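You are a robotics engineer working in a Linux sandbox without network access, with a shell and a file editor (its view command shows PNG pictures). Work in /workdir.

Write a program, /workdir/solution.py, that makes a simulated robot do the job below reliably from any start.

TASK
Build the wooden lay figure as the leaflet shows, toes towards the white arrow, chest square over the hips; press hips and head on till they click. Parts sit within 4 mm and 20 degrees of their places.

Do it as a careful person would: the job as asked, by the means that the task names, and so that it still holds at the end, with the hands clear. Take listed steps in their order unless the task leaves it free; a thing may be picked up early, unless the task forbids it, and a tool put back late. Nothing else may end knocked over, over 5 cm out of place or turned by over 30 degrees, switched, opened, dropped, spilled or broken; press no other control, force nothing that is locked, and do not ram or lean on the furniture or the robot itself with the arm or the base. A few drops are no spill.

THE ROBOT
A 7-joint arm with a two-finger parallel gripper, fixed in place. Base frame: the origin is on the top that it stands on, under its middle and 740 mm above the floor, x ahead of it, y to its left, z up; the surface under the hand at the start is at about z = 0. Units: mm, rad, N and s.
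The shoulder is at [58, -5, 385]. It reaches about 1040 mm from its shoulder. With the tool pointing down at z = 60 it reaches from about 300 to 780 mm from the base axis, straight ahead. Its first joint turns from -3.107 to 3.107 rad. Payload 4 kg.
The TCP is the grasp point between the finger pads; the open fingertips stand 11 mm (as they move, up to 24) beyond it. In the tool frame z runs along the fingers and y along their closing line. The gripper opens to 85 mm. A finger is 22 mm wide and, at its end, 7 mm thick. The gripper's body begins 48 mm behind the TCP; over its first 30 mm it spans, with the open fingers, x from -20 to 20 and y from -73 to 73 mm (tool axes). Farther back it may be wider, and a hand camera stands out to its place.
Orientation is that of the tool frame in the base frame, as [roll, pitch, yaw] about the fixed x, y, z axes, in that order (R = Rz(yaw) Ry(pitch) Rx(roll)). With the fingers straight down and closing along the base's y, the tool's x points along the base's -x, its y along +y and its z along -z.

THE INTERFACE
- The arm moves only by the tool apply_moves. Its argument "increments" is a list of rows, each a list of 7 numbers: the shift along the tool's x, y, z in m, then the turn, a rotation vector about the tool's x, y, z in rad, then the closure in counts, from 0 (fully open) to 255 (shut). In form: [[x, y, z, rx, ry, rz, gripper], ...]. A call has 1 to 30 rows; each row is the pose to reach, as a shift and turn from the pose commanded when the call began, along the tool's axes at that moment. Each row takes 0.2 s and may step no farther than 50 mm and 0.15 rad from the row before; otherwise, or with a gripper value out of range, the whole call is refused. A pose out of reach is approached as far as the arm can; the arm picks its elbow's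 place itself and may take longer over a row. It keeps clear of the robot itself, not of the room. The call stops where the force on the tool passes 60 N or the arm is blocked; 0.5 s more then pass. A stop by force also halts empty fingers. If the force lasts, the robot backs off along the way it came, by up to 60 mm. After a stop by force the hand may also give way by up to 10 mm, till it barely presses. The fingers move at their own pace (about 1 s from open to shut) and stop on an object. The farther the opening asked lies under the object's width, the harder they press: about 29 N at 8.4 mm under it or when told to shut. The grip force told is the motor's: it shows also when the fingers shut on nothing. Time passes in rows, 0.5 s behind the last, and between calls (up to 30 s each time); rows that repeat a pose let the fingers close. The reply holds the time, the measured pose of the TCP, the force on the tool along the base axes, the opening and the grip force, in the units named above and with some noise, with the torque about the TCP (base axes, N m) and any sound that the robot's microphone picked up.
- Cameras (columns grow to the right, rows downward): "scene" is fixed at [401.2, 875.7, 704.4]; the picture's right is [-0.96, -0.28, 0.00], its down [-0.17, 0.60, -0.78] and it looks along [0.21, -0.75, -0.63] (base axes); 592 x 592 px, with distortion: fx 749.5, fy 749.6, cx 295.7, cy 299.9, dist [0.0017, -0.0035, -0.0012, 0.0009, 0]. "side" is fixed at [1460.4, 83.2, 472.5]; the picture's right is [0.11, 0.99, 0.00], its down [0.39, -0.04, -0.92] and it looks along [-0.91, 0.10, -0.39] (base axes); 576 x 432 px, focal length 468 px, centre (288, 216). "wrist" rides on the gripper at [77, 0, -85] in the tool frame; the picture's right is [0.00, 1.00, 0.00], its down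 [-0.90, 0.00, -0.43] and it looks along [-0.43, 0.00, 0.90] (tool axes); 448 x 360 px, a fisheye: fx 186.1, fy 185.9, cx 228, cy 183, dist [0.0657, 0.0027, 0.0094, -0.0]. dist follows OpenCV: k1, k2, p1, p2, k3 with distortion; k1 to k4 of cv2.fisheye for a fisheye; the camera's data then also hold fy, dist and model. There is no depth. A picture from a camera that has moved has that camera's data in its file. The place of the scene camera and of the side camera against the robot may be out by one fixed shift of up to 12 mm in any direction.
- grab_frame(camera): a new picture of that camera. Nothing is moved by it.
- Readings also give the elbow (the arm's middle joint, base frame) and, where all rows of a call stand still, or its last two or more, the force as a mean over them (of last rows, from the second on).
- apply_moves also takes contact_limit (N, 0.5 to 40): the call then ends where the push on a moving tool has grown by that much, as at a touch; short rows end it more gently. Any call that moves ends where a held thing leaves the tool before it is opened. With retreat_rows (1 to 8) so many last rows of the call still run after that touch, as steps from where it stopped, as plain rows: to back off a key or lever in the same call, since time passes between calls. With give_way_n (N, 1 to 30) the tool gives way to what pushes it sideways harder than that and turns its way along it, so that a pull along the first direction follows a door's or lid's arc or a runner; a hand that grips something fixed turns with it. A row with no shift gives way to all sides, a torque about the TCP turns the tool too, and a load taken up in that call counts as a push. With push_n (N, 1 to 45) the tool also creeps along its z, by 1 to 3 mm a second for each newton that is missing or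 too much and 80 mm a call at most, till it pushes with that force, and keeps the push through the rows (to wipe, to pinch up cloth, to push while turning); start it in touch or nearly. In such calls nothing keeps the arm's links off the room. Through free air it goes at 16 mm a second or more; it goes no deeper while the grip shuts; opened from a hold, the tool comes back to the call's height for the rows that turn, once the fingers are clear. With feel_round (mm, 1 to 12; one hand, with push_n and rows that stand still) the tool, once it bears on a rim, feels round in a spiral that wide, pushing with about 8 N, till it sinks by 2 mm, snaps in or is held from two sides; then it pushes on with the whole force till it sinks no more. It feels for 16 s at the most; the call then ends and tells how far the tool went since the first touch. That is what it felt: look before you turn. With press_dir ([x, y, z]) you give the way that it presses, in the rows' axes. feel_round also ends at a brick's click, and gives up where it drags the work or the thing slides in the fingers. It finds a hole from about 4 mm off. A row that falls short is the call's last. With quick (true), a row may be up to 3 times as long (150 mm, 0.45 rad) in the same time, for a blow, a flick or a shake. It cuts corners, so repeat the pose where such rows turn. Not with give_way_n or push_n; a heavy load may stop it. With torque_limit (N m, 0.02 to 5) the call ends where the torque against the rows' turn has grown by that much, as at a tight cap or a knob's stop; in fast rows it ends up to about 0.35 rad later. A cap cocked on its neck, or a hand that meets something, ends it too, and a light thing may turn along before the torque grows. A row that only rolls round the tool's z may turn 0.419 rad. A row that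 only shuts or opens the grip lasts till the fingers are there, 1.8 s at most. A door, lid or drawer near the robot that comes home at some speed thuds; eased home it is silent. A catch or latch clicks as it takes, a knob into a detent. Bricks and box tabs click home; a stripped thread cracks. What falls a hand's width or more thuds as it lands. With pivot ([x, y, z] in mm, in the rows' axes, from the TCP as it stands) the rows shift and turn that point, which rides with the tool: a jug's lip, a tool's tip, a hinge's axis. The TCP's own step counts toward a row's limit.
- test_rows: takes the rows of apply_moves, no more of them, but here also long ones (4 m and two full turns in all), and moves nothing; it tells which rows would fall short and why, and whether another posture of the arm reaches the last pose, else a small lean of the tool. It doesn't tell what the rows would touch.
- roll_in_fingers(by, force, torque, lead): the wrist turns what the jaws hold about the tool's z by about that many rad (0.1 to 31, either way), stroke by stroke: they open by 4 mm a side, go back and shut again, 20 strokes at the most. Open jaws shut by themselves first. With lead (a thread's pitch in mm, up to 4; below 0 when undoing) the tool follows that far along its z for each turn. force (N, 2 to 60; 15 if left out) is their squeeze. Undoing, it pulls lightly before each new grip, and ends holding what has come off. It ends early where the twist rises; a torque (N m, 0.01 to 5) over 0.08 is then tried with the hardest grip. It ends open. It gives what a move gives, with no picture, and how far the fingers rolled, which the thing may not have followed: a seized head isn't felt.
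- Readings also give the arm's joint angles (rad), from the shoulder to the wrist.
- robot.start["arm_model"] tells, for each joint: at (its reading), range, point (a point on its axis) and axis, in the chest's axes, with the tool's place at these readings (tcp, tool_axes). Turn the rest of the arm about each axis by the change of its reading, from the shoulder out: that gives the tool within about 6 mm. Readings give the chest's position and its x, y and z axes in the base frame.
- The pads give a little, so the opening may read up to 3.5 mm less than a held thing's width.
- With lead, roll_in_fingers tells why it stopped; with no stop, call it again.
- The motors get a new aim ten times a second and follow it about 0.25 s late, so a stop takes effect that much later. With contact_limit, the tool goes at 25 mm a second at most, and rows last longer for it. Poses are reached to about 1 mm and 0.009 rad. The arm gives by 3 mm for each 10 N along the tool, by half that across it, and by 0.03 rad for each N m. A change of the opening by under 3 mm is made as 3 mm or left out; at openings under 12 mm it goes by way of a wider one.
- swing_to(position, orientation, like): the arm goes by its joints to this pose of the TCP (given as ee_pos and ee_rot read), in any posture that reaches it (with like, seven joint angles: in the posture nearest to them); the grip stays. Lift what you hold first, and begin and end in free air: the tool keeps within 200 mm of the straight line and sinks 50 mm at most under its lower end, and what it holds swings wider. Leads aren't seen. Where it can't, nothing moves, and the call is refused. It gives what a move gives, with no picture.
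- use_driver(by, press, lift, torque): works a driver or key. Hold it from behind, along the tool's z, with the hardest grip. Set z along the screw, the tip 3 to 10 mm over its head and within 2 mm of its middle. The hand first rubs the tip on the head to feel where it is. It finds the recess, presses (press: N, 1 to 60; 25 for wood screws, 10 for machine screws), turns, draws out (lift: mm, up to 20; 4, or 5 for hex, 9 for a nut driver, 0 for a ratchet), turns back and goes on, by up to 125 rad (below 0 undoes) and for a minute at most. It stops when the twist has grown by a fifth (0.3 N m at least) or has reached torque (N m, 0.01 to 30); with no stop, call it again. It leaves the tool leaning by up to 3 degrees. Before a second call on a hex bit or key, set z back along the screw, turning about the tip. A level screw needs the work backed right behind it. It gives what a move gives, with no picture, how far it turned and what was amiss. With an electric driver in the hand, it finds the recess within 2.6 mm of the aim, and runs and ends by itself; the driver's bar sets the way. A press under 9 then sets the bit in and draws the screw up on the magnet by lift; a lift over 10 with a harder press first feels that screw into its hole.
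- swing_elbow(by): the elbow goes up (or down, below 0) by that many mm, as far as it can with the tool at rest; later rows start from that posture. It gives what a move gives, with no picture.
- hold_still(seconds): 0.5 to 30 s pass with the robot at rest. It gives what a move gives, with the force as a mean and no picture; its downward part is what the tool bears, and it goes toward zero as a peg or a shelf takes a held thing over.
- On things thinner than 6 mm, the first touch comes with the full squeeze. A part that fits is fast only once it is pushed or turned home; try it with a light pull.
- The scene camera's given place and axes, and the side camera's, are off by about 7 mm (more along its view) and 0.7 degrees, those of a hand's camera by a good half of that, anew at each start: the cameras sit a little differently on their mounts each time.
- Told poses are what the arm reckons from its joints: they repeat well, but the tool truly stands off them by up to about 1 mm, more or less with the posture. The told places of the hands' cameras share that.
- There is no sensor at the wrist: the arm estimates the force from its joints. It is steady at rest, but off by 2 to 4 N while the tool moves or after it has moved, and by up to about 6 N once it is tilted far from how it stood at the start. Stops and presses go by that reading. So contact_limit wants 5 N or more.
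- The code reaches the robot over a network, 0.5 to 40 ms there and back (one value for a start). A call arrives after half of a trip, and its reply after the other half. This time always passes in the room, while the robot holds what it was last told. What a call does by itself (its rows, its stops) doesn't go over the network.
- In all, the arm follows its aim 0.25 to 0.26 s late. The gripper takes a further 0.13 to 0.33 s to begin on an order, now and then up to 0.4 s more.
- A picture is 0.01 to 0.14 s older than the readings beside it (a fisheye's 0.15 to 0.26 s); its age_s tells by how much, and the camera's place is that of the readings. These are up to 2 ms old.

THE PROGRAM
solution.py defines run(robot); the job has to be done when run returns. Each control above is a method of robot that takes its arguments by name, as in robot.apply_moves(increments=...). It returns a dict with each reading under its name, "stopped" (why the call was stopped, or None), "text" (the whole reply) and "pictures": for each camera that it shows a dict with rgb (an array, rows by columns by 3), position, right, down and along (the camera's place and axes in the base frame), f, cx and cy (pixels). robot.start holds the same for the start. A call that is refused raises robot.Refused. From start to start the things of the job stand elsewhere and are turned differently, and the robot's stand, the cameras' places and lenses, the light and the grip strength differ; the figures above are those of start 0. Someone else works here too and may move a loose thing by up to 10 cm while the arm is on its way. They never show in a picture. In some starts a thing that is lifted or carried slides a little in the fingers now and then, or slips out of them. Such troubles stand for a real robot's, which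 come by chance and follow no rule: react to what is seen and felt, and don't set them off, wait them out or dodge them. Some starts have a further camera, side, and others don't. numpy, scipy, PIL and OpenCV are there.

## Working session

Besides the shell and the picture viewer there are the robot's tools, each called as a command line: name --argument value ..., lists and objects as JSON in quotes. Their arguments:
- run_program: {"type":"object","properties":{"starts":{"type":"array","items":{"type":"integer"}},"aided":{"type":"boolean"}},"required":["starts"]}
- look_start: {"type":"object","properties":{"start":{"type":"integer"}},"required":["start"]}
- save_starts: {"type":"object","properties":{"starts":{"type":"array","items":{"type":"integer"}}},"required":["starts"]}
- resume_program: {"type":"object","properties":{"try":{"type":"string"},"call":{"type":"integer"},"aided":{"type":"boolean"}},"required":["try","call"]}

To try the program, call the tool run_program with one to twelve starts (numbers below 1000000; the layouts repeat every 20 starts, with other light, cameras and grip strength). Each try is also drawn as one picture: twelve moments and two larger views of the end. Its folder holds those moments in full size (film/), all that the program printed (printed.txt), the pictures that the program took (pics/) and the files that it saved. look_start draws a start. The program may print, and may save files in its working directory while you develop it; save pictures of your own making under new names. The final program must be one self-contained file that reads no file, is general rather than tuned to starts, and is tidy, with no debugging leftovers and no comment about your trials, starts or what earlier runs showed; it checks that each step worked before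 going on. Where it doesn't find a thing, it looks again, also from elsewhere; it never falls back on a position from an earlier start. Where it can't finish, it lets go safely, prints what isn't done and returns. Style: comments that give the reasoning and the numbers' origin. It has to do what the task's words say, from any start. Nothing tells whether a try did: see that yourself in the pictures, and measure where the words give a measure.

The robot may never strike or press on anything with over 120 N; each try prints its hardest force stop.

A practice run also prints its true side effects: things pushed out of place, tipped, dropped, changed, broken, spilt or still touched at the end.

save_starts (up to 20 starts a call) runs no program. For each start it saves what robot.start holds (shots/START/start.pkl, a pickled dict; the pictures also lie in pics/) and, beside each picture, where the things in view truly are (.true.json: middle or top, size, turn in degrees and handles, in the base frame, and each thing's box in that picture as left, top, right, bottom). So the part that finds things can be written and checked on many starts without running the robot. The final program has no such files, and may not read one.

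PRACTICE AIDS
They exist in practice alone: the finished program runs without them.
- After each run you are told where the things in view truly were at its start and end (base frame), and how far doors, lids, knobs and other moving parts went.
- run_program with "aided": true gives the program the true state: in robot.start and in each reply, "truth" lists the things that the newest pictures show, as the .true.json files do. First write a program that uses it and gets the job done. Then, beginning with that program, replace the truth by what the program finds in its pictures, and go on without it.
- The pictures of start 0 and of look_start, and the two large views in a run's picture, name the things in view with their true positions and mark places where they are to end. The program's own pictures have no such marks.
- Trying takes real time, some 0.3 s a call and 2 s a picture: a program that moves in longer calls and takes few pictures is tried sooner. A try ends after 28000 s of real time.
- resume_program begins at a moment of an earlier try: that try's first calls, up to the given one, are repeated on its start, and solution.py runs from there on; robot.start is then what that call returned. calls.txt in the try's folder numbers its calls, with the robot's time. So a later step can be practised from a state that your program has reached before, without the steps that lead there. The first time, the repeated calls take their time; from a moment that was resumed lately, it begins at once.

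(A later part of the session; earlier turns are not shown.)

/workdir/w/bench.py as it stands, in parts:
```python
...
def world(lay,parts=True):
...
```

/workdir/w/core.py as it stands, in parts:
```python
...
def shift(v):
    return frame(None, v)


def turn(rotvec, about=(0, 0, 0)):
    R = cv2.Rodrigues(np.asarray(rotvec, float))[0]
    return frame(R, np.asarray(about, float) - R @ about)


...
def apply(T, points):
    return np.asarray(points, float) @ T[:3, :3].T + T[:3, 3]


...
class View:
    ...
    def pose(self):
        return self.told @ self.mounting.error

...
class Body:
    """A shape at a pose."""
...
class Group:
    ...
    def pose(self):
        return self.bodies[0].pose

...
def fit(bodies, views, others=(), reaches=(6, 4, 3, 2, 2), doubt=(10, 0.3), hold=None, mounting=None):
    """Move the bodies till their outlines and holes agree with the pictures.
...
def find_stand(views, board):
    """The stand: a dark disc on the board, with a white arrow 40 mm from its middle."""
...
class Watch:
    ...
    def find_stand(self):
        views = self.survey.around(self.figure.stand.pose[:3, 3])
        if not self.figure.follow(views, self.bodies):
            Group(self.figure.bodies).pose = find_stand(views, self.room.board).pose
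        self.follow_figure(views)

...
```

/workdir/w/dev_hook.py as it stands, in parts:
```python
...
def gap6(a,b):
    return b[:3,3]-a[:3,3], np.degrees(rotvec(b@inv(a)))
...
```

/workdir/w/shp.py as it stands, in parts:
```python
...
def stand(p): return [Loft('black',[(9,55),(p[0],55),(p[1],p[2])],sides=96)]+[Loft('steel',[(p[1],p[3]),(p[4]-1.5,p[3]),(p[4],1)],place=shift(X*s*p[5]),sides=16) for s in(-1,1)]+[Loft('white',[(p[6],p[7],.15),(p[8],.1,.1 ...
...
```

```bash
cd /workdir; cat src/e_view.py src/h_find.py
```

```text
# --------------------------------------------------------------------------
# Pictures, and fitting shapes to them
# --------------------------------------------------------------------------

# The wrist camera's told place in the tool frame.
MOUNT = axes([-0.9026, 0, -0.4304], [-0.4304, 0, 0.9026], [76.85, 0, -84.66])


class Mounting:
    """How a camera truly sits against its told place; all its pictures share this."""

    def __init__(self):
        self.error = np.eye(4)


class View:
    """One picture. For the wrist camera, width is the hand's opening, since the hand shows in it."""

    def __init__(self, picture, mounting, width=None):
        self.rgb, self.mounting, self.width = np.ascontiguousarray(picture["rgb"]), mounting, width
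        told = np.column_stack([picture[name] for name in ("right", "down", "along")])
        self.told = frame(Rotation.from_matrix(told).as_matrix(), picture["position"])
        self.tool = self.told @ inv(MOUNT)
        self.focal = np.array([picture["f"], picture.get("fy", picture["f"])], float)
        self.centre = np.array([picture["cx"], picture["cy"]], float)
        self.fisheye = picture.get("model") == "fisheye"
        self.lens = np.array(picture.get("dist", np.zeros(5)), float)
        self.field = None
        self.carried = []  # the part in the hand, where it was for this picture
        lab = cv2.cvtColor(self.rgb.astype(np.float32) / 255, cv2.COLOR_RGB2Lab)
        # Shading changes lightness more than colour, so colour counts double.
        self.lab = cv2.GaussianBlur(lab, (0, 0), 0.6) * np.float32([1, 2, 2])

    @property
    def pose(self):
        return self.told @ self.mounting.error

    @property
    def eye(self):
        return self.pose[:3, 3]

    def moved(self, tool):
        """The wrist camera as it would look with the tool at another pose; the picture stays the old one."""
        other = copy.copy(self)
        other.tool, other.told = tool, tool @ MOUNT
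        return other

    def pixels(self, local):
        """Where points given in the camera's frame show in the picture."""
        k, flat = self.lens, np.linalg.norm(local[..., :2], axis=-1, keepdims=True) + 1e-9
        if self.fisheye:
            t = np.arctan2(flat, local[..., 2:])
            xy = local[..., :2] / flat * t * (1 + t ** 2 * (k[0] + t ** 2 * (k[1] + t ** 2 * (k[2] + t ** 2 * k[3]))))
        else:
            xy = local[..., :2] / np.maximum(local[..., 2:], 1e-3)
            r2 = np.minimum(np.sum(xy ** 2, -1, keepdims=True), 1)
            xy = xy * (1 + r2 * (k[0] + r2 * k[1]) + 2 * (xy @ k[[3, 2]])[..., None]) + r2 * k[[3, 2]]
        return xy * self.focal + self.centre

    def project(self, points):
        return self.pixels(apply(inv(self.pose), points))

    def shows(self, points, border=3):
        """Whether the points lie in the picture and are not behind the hand."""
        uv = self.project(points)
        seen = ((uv > border) & (uv < np.array(self.rgb.shape[1::-1]) - 1 - border)).all(-1)
        if self.fisheye:
            seen &= np.linalg.norm(uv - self.centre, axis=-1) < 0.48 * self.rgb.shape[1] - border
        if self.width is not None:
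            seen[seen] = ~behind_hand(apply(inv(self.tool), self.eye), apply(inv(self.tool), points[seen]), self.width)
        return seen

    def open_field(self):
        """A mask of the pixels that show the room, not the lens's rim or the hand."""
        if self.field is None:
            self.field = np.ones(self.rgb.shape[:2], np.uint8)
            if self.fisheye:
                self.field[:] = 0
                cv2.circle(self.field, tuple(map(int, self.centre)), int(0.48 * self.rgb.shape[1]), 1, -1)
            if self.width is not None:
                for low, high in sight_boxes(self.width):
                    uv = self.project(apply(self.tool, box_points(low - 4, high + 4, 15)))
                    cv2.fillConvexPoly(self.field, cv2.convexHull(uv.astype(np.int32)), 0)
            self.field = self.field > 0
        return self.field

    def sample(self, image, uv):
        """The image's values at a two-dimensional array of pixel places."""
        uv = uv.astype(np.float32)
        return cv2.remap(image, uv[..., 0], uv[..., 1], cv2.INTER_LINEAR, borderMode=cv2.BORDER_REPLICATE)

    def find_edges(self, uv, normals, reach):
        """For each line through uv along its normal: how far off the best edge lies (px), and its strength."""
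        offsets = np.arange(-reach - 1, reach + 1.1, 0.5)
        lines = uv[:, None] + offsets[:, None] * normals[:, None]
        aside = 0.7 * normals[:, None, ::-1] * [1, -1]
        colour = (self.sample(self.lab, lines + aside) + self.sample(self.lab, lines - aside)) / 2
        slope, offsets = np.linalg.norm(colour[:, 2:] - colour[:, :-2], axis=2), offsets[1:-1]
        peak = (slope[:, 1:-1] >= slope[:, :-2]) & (slope[:, 1:-1] > slope[:, 2:])
        worth = peak * np.sqrt(slope[:, 1:-1]) * np.exp(-(offsets[1:-1] / reach) ** 2)
        rows, best = np.arange(len(uv)), worth.argmax(1) + 1
        before, top, after = (slope[rows, best + i] for i in (-1, 0, 1))
        fine = np.clip(0.5 * (before - after) / np.minimum(before - 2 * top + after, -1e-6), -1, 1)
        return offsets[best] + 0.5 * fine, top * (worth.max(1) > 0)

    def find_hole(self, uv, radius, reach):
        """The middle of the dark spot of about this radius (px) within reach of uv, or None."""
        half = int(reach + 3 * radius + 3)
        middle = np.round(uv)
        around = grid(*[np.arange(-half, half + 1)] * 2)[:, ::-1].reshape(2 * half + 1, -1, 2)
        red = self.sample(self.rgb[..., 0], middle + around).astype(np.float32)
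        size = 2 * int(1.5 * radius + 1.5) + 1
        filled = cv2.morphologyEx(red, cv2.MORPH_CLOSE, cv2.getStructuringElement(cv2.MORPH_ELLIPSE, (size, size)))
        dark = (filled - red) / (filled + 10)
        score = cv2.GaussianBlur(dark, (0, 0), radius / 2) * (np.linalg.norm(around, axis=2) < reach + 1)
        best = np.unravel_index(score.argmax(), score.shape)
        if score[best] < 0.28:
            return None
        weight = np.maximum(dark - 0.3 * dark[best], 0) * (np.linalg.norm(around - around[best], axis=2) < radius + 2.5)
        return middle + np.tensordot(weight, around, 2) / weight.sum()


def behind_hand(eye, points, width):
    """Whether the fingers or the palm lie between eye and the points (all in the tool frame)."""
    boxes = sight_boxes(width) + [[-1.0], [1.0]]
    rays = points - eye
    rays = np.where(np.abs(rays) < 1e-6, 1e-6, rays)
    ends = (boxes - eye)[None] / rays[:, None, None]
    enter, leave = ends.min(2).max(2), ends.max(2).min(2)
    return ((enter < leave) & (enter < 1) & (leave > 0)).any(1)


class Body:
    """A shape at a pose."""

    def __init__(self, kind, pose):
        self.kind, self.shape, self.pose = kind, SHAPES[kind], pose
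        self.seen = 0  # how many points of its outline the last fit's pictures showed

    @property
    def middle(self):
        return apply(self.pose, self.shape.middle)

    def cloud(self):
        return apply(self.pose, self.shape.points)

    def overlaps(self, other):
        """Whether a good part of this body lies in or on the other, as no two real things can."""
        if np.linalg.norm(self.middle - other.middle) > self.shape.radius + other.shape.radius:
            return False
        points = apply(inv(other.pose) @ self.pose, self.shape.points[::5])
        return np.mean(other.shape.inside(points) | (other.shape.tree.query(points)[0] < 2)) > 0.3

    def hides(self, eye, points, colours=""):
        back = inv(self.pose)
        return self.shape.hides(apply(back, eye), apply(back, points), colours)

    def outline(self, view, others=()):
        """The visible outline in a picture, a point to every 2 px: points, outward normals, and each point's colour."""
        points, normals, colours = self.shape.outline(apply(inv(self.pose), view.eye), 2 / view.focal[0])
        points, normals = apply(self.pose, points), normals @ self.pose[:3, :3].T
        seen = view.shows(points)
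        for other in [*others, *view.carried]:
            if other is not self:
                seen[seen] = ~other.hides(view.eye, points[seen] + normals[seen], colours[seen])
        return points[seen], normals[seen], colours[seen]

    def measure(self, view, others, reach):
        """Compare the body with a picture.

        Gives rows of (point, direction in the picture, miss along it in px, weight, px by which it
        shifts if the body swells by 1 mm), and how much of the outline has an edge within a pixel.
        """
        points, normals, colours = self.outline(view, others)
        if len(points) < 8:
            return np.zeros((0, 8)), (0, 0)
        uv = view.project(points)
        swell = (view.project(points + 0.1 * normals) - uv) / 0.1
        across = unit(swell)
        miss, strength = view.find_edges(uv, across, reach)
        # Neighbouring points err alike (shading, a slightly wrong shape), so each counts for little.
        weight = np.clip((strength - 1.5) / 6, 0, 1) * np.where(colours == "steel", 0.6, 1.0)
        rows = [np.column_stack([points, across, miss, weight, np.linalg.norm(swell, axis=1)])]
        wood = colours != "steel"
        tally = np.sum((np.abs(miss) < 1) * np.clip((strength - 1) / 3, 0, 1) * wood), wood.sum()
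        for mouth, outward in self.shape.holes:
            mouth, outward = apply(self.pose, [mouth]), self.pose[:3, :3] @ outward
            radius = BORE * view.focal[0] / np.linalg.norm(view.eye - mouth)
            rim = mouth + outward + 4 * np.vstack([self.pose[:3, :2].T, -self.pose[:3, :2].T])
            if (radius < 1.4 or angle(outward, view.eye - mouth[0]) > 1.05 or not view.shows(rim).all()
                    or any(other.hides(view.eye, rim).any() for other in [self, *others, *view.carried])):
                continue
            spot = view.find_hole(view.project(mouth[0]), radius, reach)
            if spot is not None:
                rows.append(np.column_stack([mouth[[0, 0]], np.eye(2), spot - view.project(mouth[0]), [30, 30], [0, 0]]))
        return np.vstack(rows), tally


class Group:
    """Bodies that are fitted as one rigid thing."""

    def __init__(self, bodies):
        self.bodies, self.shape = bodies, bodies[0].shape

    @property
    def pose(self):
        return self.bodies[0].pose

    @pose.setter
    def pose(self, pose):
        move = pose @ inv(self.pose)
        for body in self.bodies:
            body.pose = move @ body.pose

    @property
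    def middle(self):
        return self.bodies[0].middle

    def measure(self, view, others, reach):
        rows, tallies = zip(*[body.measure(view, others, reach) for body in self.bodies])
        return np.vstack(rows), np.sum(tallies, 0)


def pixel_slopes(view, rows):
    """How the measured direction of each row changes as its point moves (px per mm, base axes)."""
    uv = view.project(rows[:, :3])
    return np.column_stack([np.sum((view.project(rows[:, :3] + 0.05 * e) - uv) * rows[:, 3:5], 1) / 0.05
                            for e in np.eye(3)])


def fit(bodies, views, others=(), reaches=(6, 4, 3, 2, 2), doubt=(10, 0.3), hold=None, mounting=None):
    """Move the bodies till their outlines and holes agree with the pictures.

    doubt (mm, rad) is how far off the present poses may be. hold(body) may give further rows
    (slopes against the body's shift and turn, and the miss), such as that it rests on the table.
    With a mounting, that camera's error is fitted too. Gives each body's share of matched outline.
    """
    first = [body.pose for body in bodies]
    size = 7 * len(bodies) + 6
    for reach in reaches:
        slopes, misses, weights, tallies = [np.zeros((0, size))], [[]], [[]], np.zeros((len(bodies), 2))
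        for i, body in enumerate(bodies):
            for view in views:
                rows, tally = body.measure(view, others, reach)
                tallies[i] += tally
                g = pixel_slopes(view, rows)
                J = np.zeros((len(rows), size))
                J[:, 7 * i:7 * i + 7] = np.hstack([g, np.cross(rows[:, :3] - body.middle, g), rows[:, 7:]])
                if view.mounting is mounting:
                    R = view.pose[:3, :3]
                    J[:, -6:] = -np.hstack([g @ R, np.cross(rows[:, :3] - view.eye, g) @ R])
                slopes.append(J), misses.append(rows[:, 5]), weights.append(rows[:, 6])
        J, miss, weight = map(np.concatenate, (slopes, misses, weights))
        A, b = np.zeros((size, size)), np.zeros(size)
        for i, body in enumerate(bodies):
            own = slice(7 * i, 7 * i + 6)
            back = np.concatenate([apply(first[i], body.shape.middle) - body.middle, rotvec(first[i] @ inv(body.pose))])
            rows = np.column_stack([np.eye(6), back]) / np.repeat(doubt, 3)[:, None]
            if hold:
                rows = np.vstack([rows, hold(body)])
            A[own, own], b[own] = rows[:, :6].T @ rows[:, :6], rows[:, :6].T @ rows[:, 6]
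            # Blur and shading make outlines look 0.3 mm too wide or narrow, which must not pass for distance.
            A[own.stop, own.stop] = 0.3 ** -2
        A[-6:, -6:] = np.diag(np.repeat([5.0, 0.01], 3) ** -2)
        step = np.zeros(size)
        for scale in np.geomspace(reach, max(0.5, reach / 5), 6):
            w = weight / (1 + ((miss - J @ step) / scale) ** 2) ** 2
            step = np.linalg.solve(A + J.T @ (J * w[:, None]), b + J.T @ (miss * w))
        for body, move in zip(bodies, step[:-6].reshape(-1, 7)):
            body.pose = shift(move[:3]) @ turn(move[3:6], body.middle) @ body.pose
        if mounting:
            mounting.error = mounting.error @ shift(step[-6:-3]) @ turn(step[-3:])
    for body, tally in zip(bodies, tallies):
        body.seen = tally[1]
    return tallies[:, 0] / np.maximum(tallies[:, 1], 1)


# --------------------------------------------------------------------------
# Finding things in pictures
# --------------------------------------------------------------------------

def log_colour(view, blur):
    return np.log(cv2.GaussianBlur(view.rgb.astype(np.float32), (0, 0), blur) + 8)


def on_picture(view, image, points):
    """The image's values where the points show; NaN outside the picture and where the hand is."""
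    uv = view.project(points)
    cols, rows = np.moveaxis(np.round(uv).astype(int), -1, 0)
    height, width = image.shape[:2]
    inside = (cols >= 0) & (cols < width) & (rows >= 0) & (rows < height)
    cols, rows = cols * inside, rows * inside
    values = image[rows, cols].astype(np.float32)
    values[~(inside & view.open_field()[rows, cols])] = np.nan
    return values


def find_board(views):
    """The grey board: the rectangle of its size along whose edges the table outside is redder than the inside."""
    cell = 6.0
    size, (long, wide) = 330, np.round(BOARD_HALF / cell).astype(int)
    ticks = (np.arange(size) - size // 2) * cell
    centre = np.array([450.0, 0.0])  # the field covers all that the arm reaches ahead of it
    flat = grid(ticks, ticks).reshape(size, size, 2)
    points = np.dstack([flat + centre, np.full((size, size), BOARD_TOP)])
    maps = [on_picture(view, log_colour(view, 1.0) @ np.float32([1, 0, -1]), points) for view in views]
    best = (-np.inf, None)
    for yaw in np.arange(0, np.pi, 0.04):
        source = (flat @ turn(Z * yaw)[:2, :2].T / cell + size // 2).astype(np.float32)
        score = 0
        for red in maps:
            red = cv2.remap(red, source[..., 1], source[..., 0], cv2.INTER_NEAREST, borderValue=np.nan)
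            for axis, reach, length in ((0, long, wide), (1, wide, long)):
                rise = np.clip(np.nan_to_num(np.roll(red, -2, axis) - np.roll(red, 2, axis)), -0.25, 0.25)
                rise = ndimage.uniform_filter1d(rise, 2 * length, 1 - axis) * np.sqrt(length)
                score = score + np.roll(rise, -reach, axis) - np.roll(rise, reach, axis)
        spot = np.unravel_index(score.argmax(), score.shape)
        if score[spot] > best[0]:
            best = (score[spot], shift([*centre, 0]) @ turn(Z * yaw) @ shift([*flat[spot], 0]))
    return Body("board", best[1])


def find_stand(views, board):
    """The stand: a dark disc on the board, with a white arrow 40 mm from its middle."""
    xs, ys = (np.arange(-half, half, 2.0) for half in BOARD_HALF)
    points = apply(board.pose, grid(xs, ys, [DISC_TOP])).reshape(len(xs), len(ys), 3)
    maps = np.array([on_picture(view, log_colour(view, 0.5)[..., 2], points) for view in views])
    maps -= np.nanmedian(maps, (1, 2), keepdims=True)
    light = np.nansum(maps, 0) / np.maximum(np.isfinite(maps).sum(0), 1)
    radius = 2 * np.linalg.norm(grid(*[np.arange(-35, 36)] * 2), axis=1).reshape(71, 71)
    disc, ring = radius < 52, (radius > 60) & (radius < 70)
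    darker = cv2.filter2D(np.clip(light, -0.7, 0.2), -1, ring / ring.sum() - disc / disc.sum())
    white = ndimage.gaussian_filter(light, 2) - ndimage.median_filter(light, 21)
    yaws = np.arange(0, 2 * np.pi, 0.05)
    scores = np.array([darker + 0.5 * np.roll(white, np.round(20 * heading(yaw + np.pi / 2)[:2]).astype(int), (0, 1))
                       for yaw in yaws])[:, 27:-27, 27:-27]
    k, i, j = np.unravel_index(scores.argmax(), scores.shape)
    return Body("stand", board.pose @ shift([xs[i + 27], ys[j + 27], 0]) @ turn(Z * yaws[k]))


def orient_board(views, board):
    """Turn the board's frame so that the wooden holder stands where its shape has it."""
    def match(pose):
        return fit([Body("holder", pose)], views, reaches=(6, 4, 2), doubt=(5, 0.01))[0]
    board.pose = max(board.pose, board.pose @ turn(Z * np.pi), key=match)


def upright(body, slack=0.001):
    """A hold for fit: the body leans by about slack rad at most."""
    return np.column_stack([np.eye(6)[3:5], np.cross(body.pose[:3, 2], Z)[:2]]) / slack


def standing(body):
    """A hold for fit: the body is upright, and its origin lies on the table to a third of a mm."""
    return np.vstack([upright(body), 3 * np.append(np.eye(6)[2], -body.pose[2, 3])])


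def find_leaflet(views, board):
    """The leaflet behind the board: the leaning sheet whose margin is whiter than what lies round it."""
    rim = np.vstack([grid(np.linspace(-200, 200, 9), [0]), grid([-210, 210], np.linspace(0.05, 0.9, 5)),
                     grid(np.linspace(-200, 200, 5), [1])])
    out = np.column_stack([np.trunc(rim[:, 0] / 210), np.trunc(2 * rim[:, 1] - 1)])
    face = np.array([X, [0, 139, 265]])
    blues = [log_colour(view, 0.8)[..., 2] for view in views]
    best, places = np.array([0, 220, 0]), grid(np.arange(-300, 301, 15), np.arange(-100, 121, 10), np.arange(-0.5, 0.51, 0.05))
    for reach in (14.0, 6.0):
        places = best + places
        score = 0
        cos, sin = np.cos(places[:, 2:]), np.sin(places[:, 2:])
        sides = []
        for side in (-reach, reach):
            x, y, z = ((rim + side * out * [1, 1 / 300]) @ face).T
            sides.append(apply(board.pose, np.stack([places[:, :1] + cos * x - sin * y,
                                                     places[:, 1:2] + sin * x + cos * y, z + 0 * cos], -1)))
        for view, blue in zip(views, blues):
            step = on_picture(view, blue, sides[0]) - on_picture(view, blue, sides[1])
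            score = score + np.clip(np.nan_to_num(step), -0.5, 0.5).sum(1)
        best, places = places[score.argmax()], grid(np.arange(-20, 21, 4), np.arange(-16, 17, 4), np.arange(-0.08, 0.081, 0.016))
    return Body("leaflet", board.pose @ shift([*best[:2], 0]) @ turn(Z * best[2]))
```

```bash
cd /workdir; cat src/i_parts.py; cat w/sm.py
```

```text
# --------------------------------------------------------------------------
# Finding the parts: try their outlines all over the table, then fit the likeliest places.
# Only edges count, since light and colour cast can give wood, board and table the same colour.
# --------------------------------------------------------------------------

# 300 directions spread evenly over the sphere, on a spiral that turns by the golden angle.
SIGHTS = np.array([np.sqrt(1 - z * z) * heading(2.39996 * k) + z * Z for k, z in enumerate(np.linspace(-1, 1, 300))])
SLANTS = 12  # edge directions that are told apart
PAD = 60     # px round an edge map, for outlines that leave the picture


@functools.lru_cache(maxsize=None)
def outline_table(kind):
    """For each of SIGHTS, 40 points of the part's outline and 40 just outside them; thin steel counts a third."""
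    shape, table = SHAPES[kind], []
    for sight in SIGHTS:
        points, normals, colours = shape.outline(shape.middle + 280 * sight, 0.006)
        keep = np.flatnonzero((colours != "steel") | (np.arange(len(points)) % 3 == 0))
        keep = keep[np.linspace(0, len(keep) - 1, 40).astype(int)]
        table.append([points[keep], points[keep] + 0.5 * normals[keep]])
    return np.array(table)


def edge_maps(view):
    """For each slant, how surely (0 to 250) such an edge lies within a pixel; all edges well above the grain count alike."""
    lab, field = cv2.GaussianBlur(view.lab, (0, 0), 0.6), view.open_field()
    slope = np.gradient(lab, axis=1) + 1j * np.gradient(lab, axis=0)
    power = (np.abs(slope) ** 2).sum(2)
    # Squaring doubles the angle, so that it doesn't matter which side of an edge is the brighter.
    edges = (slope ** 2).sum(2) / (ndimage.maximum_filter(power, 5) + 4 * np.median(power[field]) + 1e-3)
    edges = np.pad(edges * field, PAD)
    maps = [np.maximum((edges * np.exp(-2j * np.pi * k / SLANTS)).real - 0.6 * np.abs(edges), 0) / 0.4 for k in range(SLANTS)]
    return np.uint8(250 * ndimage.maximum_filter(np.array(maps), (1, 3, 3)))


def turned_rests(kind):
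    """A part's rest poses at all yaws that look different, in steps that move its ends by 5 mm."""
    poses = []
    for rest in rest_poses(kind):
        upright = abs(rest[2, 2]) > 0.9
        full = 0.1 if upright and kind in ROUND else np.pi if upright and kind in TWINS else 2 * np.pi
        poses += [turn(Z * yaw) @ rest for yaw in np.arange(0, full, 5 / SHAPES[kind].radius)]
    return np.array(poses)


def scan(kind, maps, board, low, high):
    """Poses of a part in a box (low and high x and y in the board's frame), best supported by edges first.

    The box is cut into tiles of 45 mm, over which an outline keeps its shape and only shifts.
    """
    poses, table, found = turned_rests(kind), outline_table(kind), []
    for corner in grid(np.arange(low[0], high[0], 45), np.arange(low[1], high[1], 45), [0]):
        spots = corner + grid(range(0, 45, 3), range(0, 45, 3), [0])
        # Near the board's rim a part may lie half on it.
        spots[:, 2] = BOARD_TOP * np.clip(0.5 + (BOARD_HALF - np.abs(spots[:, :2])).min(1) / 30, 0, 1)
        spots = apply(board.pose, spots)
        middle, score = spots.mean(0), 0
        views = nearest_views(maps, middle, 4)
        if len(views) < 2:
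            continue
        for view in views:
            outlines = table[((view.eye - middle) @ poses[:, :3, :3] @ SIGHTS.T).argmax(1)]
            uv = view.project(outlines @ poses[:, None, :3, :3].swapaxes(2, 3) + poses[:, None, None, :3, 3] + middle)
            slants = np.round(np.angle((uv[:, 1] - uv[:, 0]) @ [1, 1j]) * SLANTS / np.pi) % SLANTS
            edges = maps[view]
            cells = np.round(uv[:, 0] + PAD) @ [1, edges.shape[2]] + slants * edges[0].size
            moves = np.round(view.project(spots + 15 * Z) - view.project(middle + 15 * Z)) @ [1, edges.shape[2]]
            score = score + edges.take(np.int32(cells)[..., None] + np.int32(moves), mode="clip").sum(1, np.int32)
        found += [(score[i].max() / len(views), shift(spots[score[i].argmax()]) @ poses[i])
                  for i in np.argsort(-score.max(1))[:12]]
    return np.array([pose for _, pose in sorted(found, key=lambda one: -one[0])]).reshape(-1, 4, 4)


def pose_gap(kind, pose, poses):
    """How far the ends of a part lie apart between poses; turns that leave it looking the same don't count."""
    shape = SHAPES[kind]
    ends = shape.middle + shape.half * np.vstack([np.eye(3), -np.eye(3)])[[2, 5] if kind in ROUND else slice(None)]
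    gaps = [np.linalg.norm(ends @ poses[..., :3, :3].swapaxes(-1, -2) + poses[..., None, :3, 3] - apply(pose @ twin, ends),
                           axis=-1).max(-1) for twin in TWINS.get(kind, [np.eye(4)])]
    return np.min(gaps, 0)


def nearest_views(views, point, count=5):
    """The nearest pictures that show the point; past the second, none from much farther off than the first."""
    seeing = sorted(((np.linalg.norm(view.eye - point), view) for view in views if view.shows(point[None], 12)[0]),
                    key=lambda pair: pair[0])
    return [view for i, (distance, view) in enumerate(seeing[:count]) if i < 2 or distance < 1.55 * seeing[0][0]]


def rivals(body):
    """Poses that fill nearly the same room as the body's, and so may be mistaken for it."""
    if body.kind == "arm":
        others = [turn(Z * roll, LIMB_X * X) for roll in np.radians([30, 60, 120, 150, 180, 210, 240, 300, 330])]
        others += [shift(6 * Z), shift(-6 * Z), turn(np.pi * X, -41 * Z), turn(np.pi * Y, [LIMB_X, 0, -41])]
    elif body.kind == "shin":
        others = [turn(Z * roll) for roll in np.arange(1, 6) * np.pi / 3]
    elif body.kind in ("head", "ball"):
        middle = (27 if body.kind == "head" else 8) * Z
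        others = [turn(tilt * heading(k * np.pi / 2), middle) for tilt in (0.35, 0.8) for k in range(4)]
    else:
        others = [turn(np.pi * X, 13 * Z if body.kind == "hips" else body.shape.middle)]
    return [Body(body.kind, body.pose @ other) for other in others]


def best_fit(body, views, others):
    """Fit the body and its rivals to the pictures, and keep the pose that matches best."""
    before = body.pose
    for _ in range(3):
        tried = [body] + rivals(body)
        matches = [fit([one], views, others, (4, 3, 2, 2), (4, 0.2))[0] for one in tried]
        best = int(np.argmax(np.add(matches, 0.01 * (np.arange(len(tried)) == 0))))
        body.pose, body.match = tried[best].pose, matches[best]
        if best == 0:
            break
    body.pose = nearest_alike(body.kind, body.pose, before)
    return body


def tidy(part):
    """Give a round part the frame that rest_poses would: the ball's z axis up, and a lying one's y axis up."""
    if part.kind == "ball" and part.pose[2, 2] < 0:
        part.pose = part.pose @ TWINS["ball"][1]
    if part.kind in ROUND and abs(part.pose[2, 2]) < 0.99:
        part.pose = axes(Z, part.pose[:3, 2], part.pose[:3, 3])
    return part


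def best_guess(kind, poses, count, views, others):
    """Fit the first count distinct poses that are free of the other bodies; gives the best match, or None."""
    tried = []
    while len(tried) < count and len(poses):
        body = Body(kind, poses[0])
        poses = poses[pose_gap(kind, body.pose, poses) > 0.25 * body.shape.radius]
        if not any(body.overlaps(other) for other in others):
            body.match = fit([body], nearest_views(views, body.middle), others, (4, 3, 2, 2), (4, 0.2))[0]
            tried.append(body)
    tried = [body for body in tried if body.match > 0.5 and body.seen > 40]
    best = max(tried, key=lambda body: body.match, default=None)
    return best and tidy(best_fit(best, nearest_views(views, best.middle), others))


def find_parts(views, board, low, high, wanted, known):
    """The wanted parts (a list of kinds) that are found in the box, and the best guess at each kind that is not.

    A true part shows an edge along 80% of its outline or more; clutter gives 60% at the most.
    """
    maps = {view: edge_maps(view) for view in views}
    poses = {kind: scan(kind, maps, board, low, high) for kind in set(wanted)}
    found, guesses, wanted = [], {}, list(wanted)
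    # A small part's outline may fit a piece of a large one, so the large and the plain cases go first.
    for good, count in ((0.88, 5), (0.7, 14)):
        for kind in ("chest", "hips", "shin", "thigh", "head", "arm", "ball"):
            while kind in wanted:
                best = guesses[kind] = best_guess(kind, poses[kind], count, views, known + found)
                if not best or best.match < good or any(best.overlaps(other) for other in known + found):
                    break
                found.append(best)
                wanted.remove(kind)
    return found, [guesses[kind] for kind in set(wanted) if guesses[kind]]


def yellow_map(view):
    """Where the picture shows yellow cloth, whose green is nearer to its red than that of wood."""
    logs = log_colour(view, 0.7)
    yellow = np.uint8((logs @ [-1, 2, -1] > 0.36) | (np.exp(logs) @ [-1, 2, -1] > 42))
    yellow = cv2.morphologyEx(yellow, cv2.MORPH_OPEN, np.ones((9, 9)))
    return ndimage.binary_fill_holes(cv2.morphologyEx(yellow, cv2.MORPH_CLOSE, np.ones((15, 15))))


def find_cloth(views, board):
    """Points all over the yellow shirts, which are under 70 mm high, and a low rim of 16 mm for the board under them."""
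    ticks = np.arange(-680, 681, 8.0), np.arange(-230, 380, 8.0), np.arange(6, 71, 8.0)
    points = apply(board.pose, grid(*ticks))
    # Cloth is where the pictures agree on yellow; near ones count more.
    values = np.array([on_picture(view, yellow_map(view), points) for view in views])
    weights = np.isfinite(values) / np.array([np.linalg.norm(points - view.eye, axis=1) ** 3 for view in views])
    cloth = ((weights * np.nan_to_num(values)).sum(0) > 0.55 * weights.sum(0)) & (np.isfinite(values).sum(0) > 1)
    cloth = cloth.reshape([len(t) for t in ticks])
    # It lies on the table, and covers more of it than the largest part does (35 cells).
    patches = ndimage.label(ndimage.binary_opening(cloth[..., :3].any(2), np.ones((3, 3))))[0]
    cloth &= ((patches > 0) & (np.bincount(patches.ravel())[patches] > 50))[..., None]
    cloth = np.flip(np.logical_or.accumulate(np.flip(cloth, 2), 2), 2)
    cloth[..., 0] = ndimage.binary_dilation(cloth[..., 0], np.ones((5, 5)))
    return points[(cloth & ~ndimage.binary_erosion(cloth)).ravel()]


import sys,re,glob,os
# compact story of a run: plans, probes, presses, troubles
for run in sorted(os.path.basename(d) for a in sys.argv[1:] for d in glob.glob('/workdir/runs/'+a+'*')):
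    out=[];pr=0;push=None
    for l in open(f'/workdir/runs/{run}/notes.txt'):
        w=l.split()
        if len(w)<2: continue
        k=w[1]
        if k=='probe': pr+=1; continue
        if k=='push': push=w[4]; continue
        if pr>1: out.append('p%d'%pr)
        pr=0
        if k=='PLAN': out.append('| %s %s%s %s'%(w[0],w[2][:5] if w[3] in('Seat','Place') else '','>B' if w[3]=='Place' else '',w[-3]))
        elif k=='pressed': out.append('%s@%s'%('click' if w[2]=='True' else 'NOCLICK',push))
        elif k=='seated' and float(w[4])<.85: out.append('ok%s'%w[4])
        elif k in('TROUBLE','LOST','MEND','REVIEW','END','DROP','PUT'): out.append('[%s %s]'%(w[0],' '.join(w[1+(k=='TROUBLE'):])[:60]))
        elif k=='found' and int(w[0])>80: out.append('found '+w[2])
    p=open(f'/workdir/runs/{run}/printed.txt').read()
    print(run,' '.join(out),p[-600:] if 'Traceback' in p else '')
```

```bash
cd /workdir/w; export OMP_NUM_THREADS=1 OPENBLAS_NUM_THREADS=1; python - <<'E' 2>&1 | grep -v Warn
from bench import *
for lay in range(20):
    job,B=world(lay,False); sv=job.watch.survey; W=[v for v in B['views'] if v.width is not None]
    m3=fit([Body('stand',sv.stand.pose),Body('board',sv.board.pose)],W[:3],reaches=(2,),hold=standing)
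    ma=fit([Body('stand',sv.stand.pose),Body('board',sv.board.pose)],W,reaches=(2,),hold=standing)
    bad=fit([Body('stand',sv.stand.pose@shift([80,0,0])),Body('board',sv.board.pose@shift([60,60,0]))],W[:3],reaches=(8,6,4,3,2),hold=standing)
    flip=fit([Body('stand',sv.stand.pose@turn(Z*1.0))],W[:7],reaches=(4,3,2),hold=standing)
    h=[fit([Body('holder',p)],W[:3],reaches=(6,4,2),doubt=(5,.01))[0] for p in (sv.board.pose,sv.board.pose@turn(Z*np.pi))]
    lf=Body('leaflet',sv.leaflet.pose); ml=fit([lf],W,reaches=(8,6,4,2),hold=standing)
    lb=fit([Body('leaflet',sv.leaflet.pose@shift([70,40,0]))],W,reaches=(8,6,4,2),hold=standing)
    t=[t for t in B['truth'] if 'leaf' in t['name']]
    print(lay,m3,ma,'bad',bad,flip,'holder',np.array(h),'leaf',ml,lb,lf.pose[:2,3]-sv.leaflet.pose[:2,3],apply(inv(sv.board.pose),sv.leaflet.pose[:3,3])[:2])
E
```

```text
0 [0.97 0.92] [0.96 0.92] bad [0.04 0.38] [0.81] holder [0.91 0.1 ] leaf [0.84] [0.12] [-0.19 -0.1 ] [-15.08 198.03]
1 [0.99 0.95] [0.98 0.94] bad [0.06 0.36] [0.83] holder [0.97 0.07] leaf [0.88] [0.16] [-0.08  0.66] [-22.08 219.71]
2 [0.98 0.94] [0.96 0.93] bad [0.11 0.38] [0.83] holder [0.98 0.12] leaf [0.85] [0.15] [-4.55 -4.73] [-11.27 193.8 ]
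3 [1.   0.93] [0.99 0.93] bad [0.14 0.36] [0.84] holder [0.96 0.14] leaf [0.95] [0.15] [-1.25  4.37] [ -8.9  210.12]
4 [0.99 0.92] [0.97 0.9 ] bad [0.07 0.16] [0.82] holder [0.99 0.25] leaf [0.89] [0.14] [ 2.9  -1.53] [-37.49 213.74]
5 [0.99 0.91] [0.98 0.91] bad [0.14 0.2 ] [0.82] holder [0.98 0.19] leaf [0.93] [0.16] [-0.88 -3.46] [-44.83 190.2 ]
6 [0.97 0.89] [0.93 0.89] bad [0.08 0.34] [0.79] holder [0.92 0.16] leaf [0.94] [0.16] [-0.09 -2.4 ] [ 78.52 194.46]
7 [0.95 0.95] [0.89 0.93] bad [0.08 0.14] [0.8] holder [0.97 0.17] leaf [0.86] [0.15] [ 0.57 -0.54] [ 32.74 218.57]
8 [0.98 0.95] [0.95 0.93] bad [0.06 0.18] [0.81] holder [0.88 0.12] leaf [0.88] [0.18] [-2.46 -3.34] [ 57.08 206.35]
9 [0.89 0.94] [0.92 0.93] bad [0.07 0.14] [0.8] holder [0.98 0.21] leaf [0.81] [0.15] [0.12 3.88] [131.3  213.18]
10 [1.   0.91] [0.97 0.88] bad [0.08 0.14] [0.84] holder [0.94 0.19] leaf [0.95] [0.15] [ 0.26 -3.41] [-16.71 223.85]
11 [0.96 0.91] [0.96 0.89] bad [0.04 0.18] [0.81] holder [0.96 0.09] leaf [0.92] [0.16] [-5.3  -1.14] [ 64.15 219.4 ]
12 [0.96 0.95] [0.95 0.92] bad [0.06 0.35] [0.84] holder [0.89 0.14] leaf [0.82] [0.14] [-0.6   2.62] [-67.25 194.13]
13 [0.98 0.89] [0.91 0.92] bad [0.02 0.15] [0.76] holder [0.95 0.09] leaf [0.85] [0.14] [ 2.28 -5.67] [-82.56 224.45]
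14 [0.97 0.94] [0.92 0.9 ] bad [0.1  0.36] [0.79] holder [0.98 0.14] leaf [0.86] [0.12] [-1.46  3.14] [ 55.59 197.59]
15 [0.93 0.9 ] [0.92 0.91] bad [0.12 0.18] [0.8] holder [0.95 0.14] leaf [0.92] [0.2] [-0.85  4.79] [ 18.41 227.79]
16 [0.98 0.97] [0.97 0.95] bad [0.09 0.2 ] [0.84] holder [0.93 0.27] leaf [0.51] [0.16] [-0.2  -0.62] [ 10.74 210.75]
17 [0.98 0.88] [0.93 0.87] bad [0.05 0.26] [0.79] holder [1.   0.12] leaf [0.93] [0.14] [ 0.56 -2.37] [123.49 221.5 ]
18 [0.97 0.95] [0.95 0.93] bad [0.16 0.17] [0.79] holder [0.95 0.22] leaf [0.84] [0.16] [ 4.22 -8.77] [-111.95  147.63]
19 [0.95 0.93] [0.94 0.93] bad [0.02 0.14] [0.79] holder [0.95 0.06] leaf [0.94] [0.21] [-2.22 -1.7 ] [-26.94 215.85]
```

```bash
cd /workdir/w; export OMP_NUM_THREADS=1 OPENBLAS_NUM_THREADS=1; python - <<'E' 2>&1 | grep -v Warn
from bench import *
for lay in range(20):
    job,B=world(lay,False); sv=job.watch.survey; W=[v for v in B['views'] if v.width is not None]
    lf=Body('leaflet',sv.leaflet.pose); ml=fit([lf],W[:3],reaches=(8,6,4,2),hold=standing)
    lb=fit([Body('leaflet',sv.leaflet.pose@shift([70,40,0]))],W[:3],reaches=(8,6,4,2),hold=standing)
    fl=[fit([Body('stand',sv.stand.pose@turn(Z*a))],W[3:7],reaches=(3,2),hold=standing)[0] for a in (0,np.pi)]
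    t=[t for t in B['truth'] if 'stand' in t['name']][0]
    s2=find_stand(W[3:7],sv.board)
    print(lay,'leaf',ml,lf.seen,lb,lf.pose[:2,3]-sv.leaflet.pose[:2,3],'stand',np.array(fl),np.round((np.degrees(np.arctan2(sv.stand.pose[1,0],sv.stand.pose[0,0]))-t['turn']+180)%360-180,1),*gap6(sv.stand.pose,s2.pose))
E
```

```text
Traceback (most recent call last):
  File "<stdin>", line 9, in <module>
KeyError: 'turn'
```

```bash
cd /workdir/w; export OMP_NUM_THREADS=1 OPENBLAS_NUM_THREADS=1; python - <<'E' 2>&1 | grep -v Warn
from bench import *
for lay in range(20):
    job,B=world(lay,False); sv=job.watch.survey; W=[v for v in B['views'] if v.width is not None]
    lf=Body('leaflet',sv.leaflet.pose); ml=fit([lf],W[:3],reaches=(8,6,4,2),hold=standing)
    lb=fit([Body('leaflet',sv.leaflet.pose@shift([70,40,0]))],W[:3],reaches=(8,6,4,2),hold=standing)
    fl=[fit([Body('stand',sv.stand.pose@turn(Z*a))],W[3:7],reaches=(3,2),hold=standing)[0] for a in (0,np.pi)]
    t=[t for t in B['truth'] if 'stand' in t['name']][0]
    if lay==0: print(t,sorted({t['name'] for t in B['truth']}))
    s2=find_stand(W[3:7],sv.board)
    print(lay,'leaf',ml,lf.seen,lb,lf.pose[:2,3]-sv.leaflet.pose[:2,3],'stand',np.array(fl),np.round((np.degrees(np.arctan2(sv.stand.pose[1,0],sv.stand.pose[0,0]))-t['yaw']+180)%360-180,1),*gap6(sv.stand.pose,s2.pose))
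E
```

```text
{'name': 'figure stand', 'centre': [562.0, 96.0, 80.0], 'size': [110.0, 110.0, 141.0], 'yaw': 135.0, 'tilt': 0, 'foot_top_z': [9.0, 150.0]} ['figure arm', 'figure chest', 'figure head', 'figure hips', 'figure shin', 'figure stand', 'figure thigh', 'figure waist ball', 'folded yellow t-shirt', 'lay figure board', 'lay figure leaflet', 'shirt board', 'yellow t-shirt']
0 leaf [0.63] 563.0 [0.14] [-0.37 -0.43] stand [0.95 0.8 ] -0.4 [ 4.7  -3.6  -0.58] [-0.07 -0.07  9.06]
1 leaf [0.69] 499.0 [0.22] [-0.25  0.9 ] stand [0.98 0.83] -0.2 [ 0.69 -7.66 -0.57] [-0.05 -0.03 11.62]
2 leaf [0.76] 492.0 [0.14] [-3.42 -4.29] stand [0.97 0.82] -0.0 [-0.98 -7.77 -0.34] [-0.05  0.01 11.41]
3 leaf [0.95] 404.0 [0.2] [-1.48  4.03] stand [0.99 0.84] -0.3 [ 0.76 -3.85 -0.46] [-0.03 -0.09  5.95]
4 leaf [0.86] 424.0 [0.2] [ 3.25 -1.21] stand [0.97 0.81] -0.0 [ 4.73 -6.24 -0.62] [-0.05 -0.04 11.57]
5 leaf [0.87] 425.0 [0.16] [-1.29 -4.16] stand [0.96 0.81] -0.2 [ 3.1  -2.1  -0.68] [-0.03 -0.05  6.03]
6 leaf [0.86] 369.0 [0.22] [-0.66 -2.56] stand [0.92 0.77] -0.3 [ 0.65 -2.06 -0.41] [ 0.02 -0.    3.18]
7 leaf [0.89] 354.0 [0.19] [ 0.02 -0.88] stand [0.9  0.79] -0.1 [-0.92 -9.89 -0.58] [-0.04 -0.03 11.64]
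8 leaf [0.74] 529.0 [0.23] [-3.12 -3.7 ] stand [0.95 0.81] -0.4 [ 0.74 -7.66 -0.63] [-0.08 -0.07 11.84]
9 leaf [0.8] 346.0 [0.21] [0.89 3.33] stand [0.95 0.81] 0.0 [-0.86 -7.9  -0.29] [-0.03 -0.04 11.43]
10 leaf [0.95] 376.0 [0.24] [ 0.43 -3.49] stand [0.98 0.83] -0.8 [ 0.58 -7.53 -0.32] [-0.17 -0.19 12.09]
11 leaf [0.85] 358.0 [0.19] [-5.46 -1.41] stand [0.96 0.81] -0.2 [ 0.77 -7.52 -0.42] [-0.08 -0.08 11.56]
12 leaf [0.67] 626.0 [0.17] [-0.74  2.44] stand [0.97 0.84] 0.7 [ 6.01 -4.68 -0.55] [-0.06 -0.01 10.78]
13 leaf [0.63] 556.0 [0.25] [ 1.49 -5.99] stand [0.88 0.73] -0.2 [ 2.08 -1.18 -0.54] [0.01 0.05 3.08]
14 leaf [0.81] 409.0 [0.16] [-1.06  2.23] stand [0.94 0.79] 0.1 [ 0.98 -7.8  -0.58] [-0.08 -0.11 11.37]
15 leaf [0.89] 306.0 [0.21] [-1.12  4.29] stand [0.93 0.8 ] -0.2 [ 0.86 -7.91 -0.68] [-0.06 -0.08 11.69]
16 leaf [0.32] 659.0 [0.21] [-2.63 -1.82] stand [0.98 0.84] -0.7 [ 0.67 -7.47 -0.44] [-0.01  0.06  9.27]
17 leaf [0.73] 322.0 [0.22] [ 0.34 -2.25] stand [0.92 0.77] -0.3 [ 0.67 -2.18 -0.52] [-0.03 -0.05  3.14]
18 leaf [0.57] 607.0 [0.17] [ 4.07 -8.73] stand [0.94 0.79] 0.0 [ 1.81 -0.92 -0.65] [ 0.03 -0.1   2.86]
19 leaf [0.92] 374.0 [0.17] [-2.73 -2.32] stand [0.94 0.79] -0.4 [ 2.1  -1.24 -0.63] [ 0.04 -0.06  3.31]
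```

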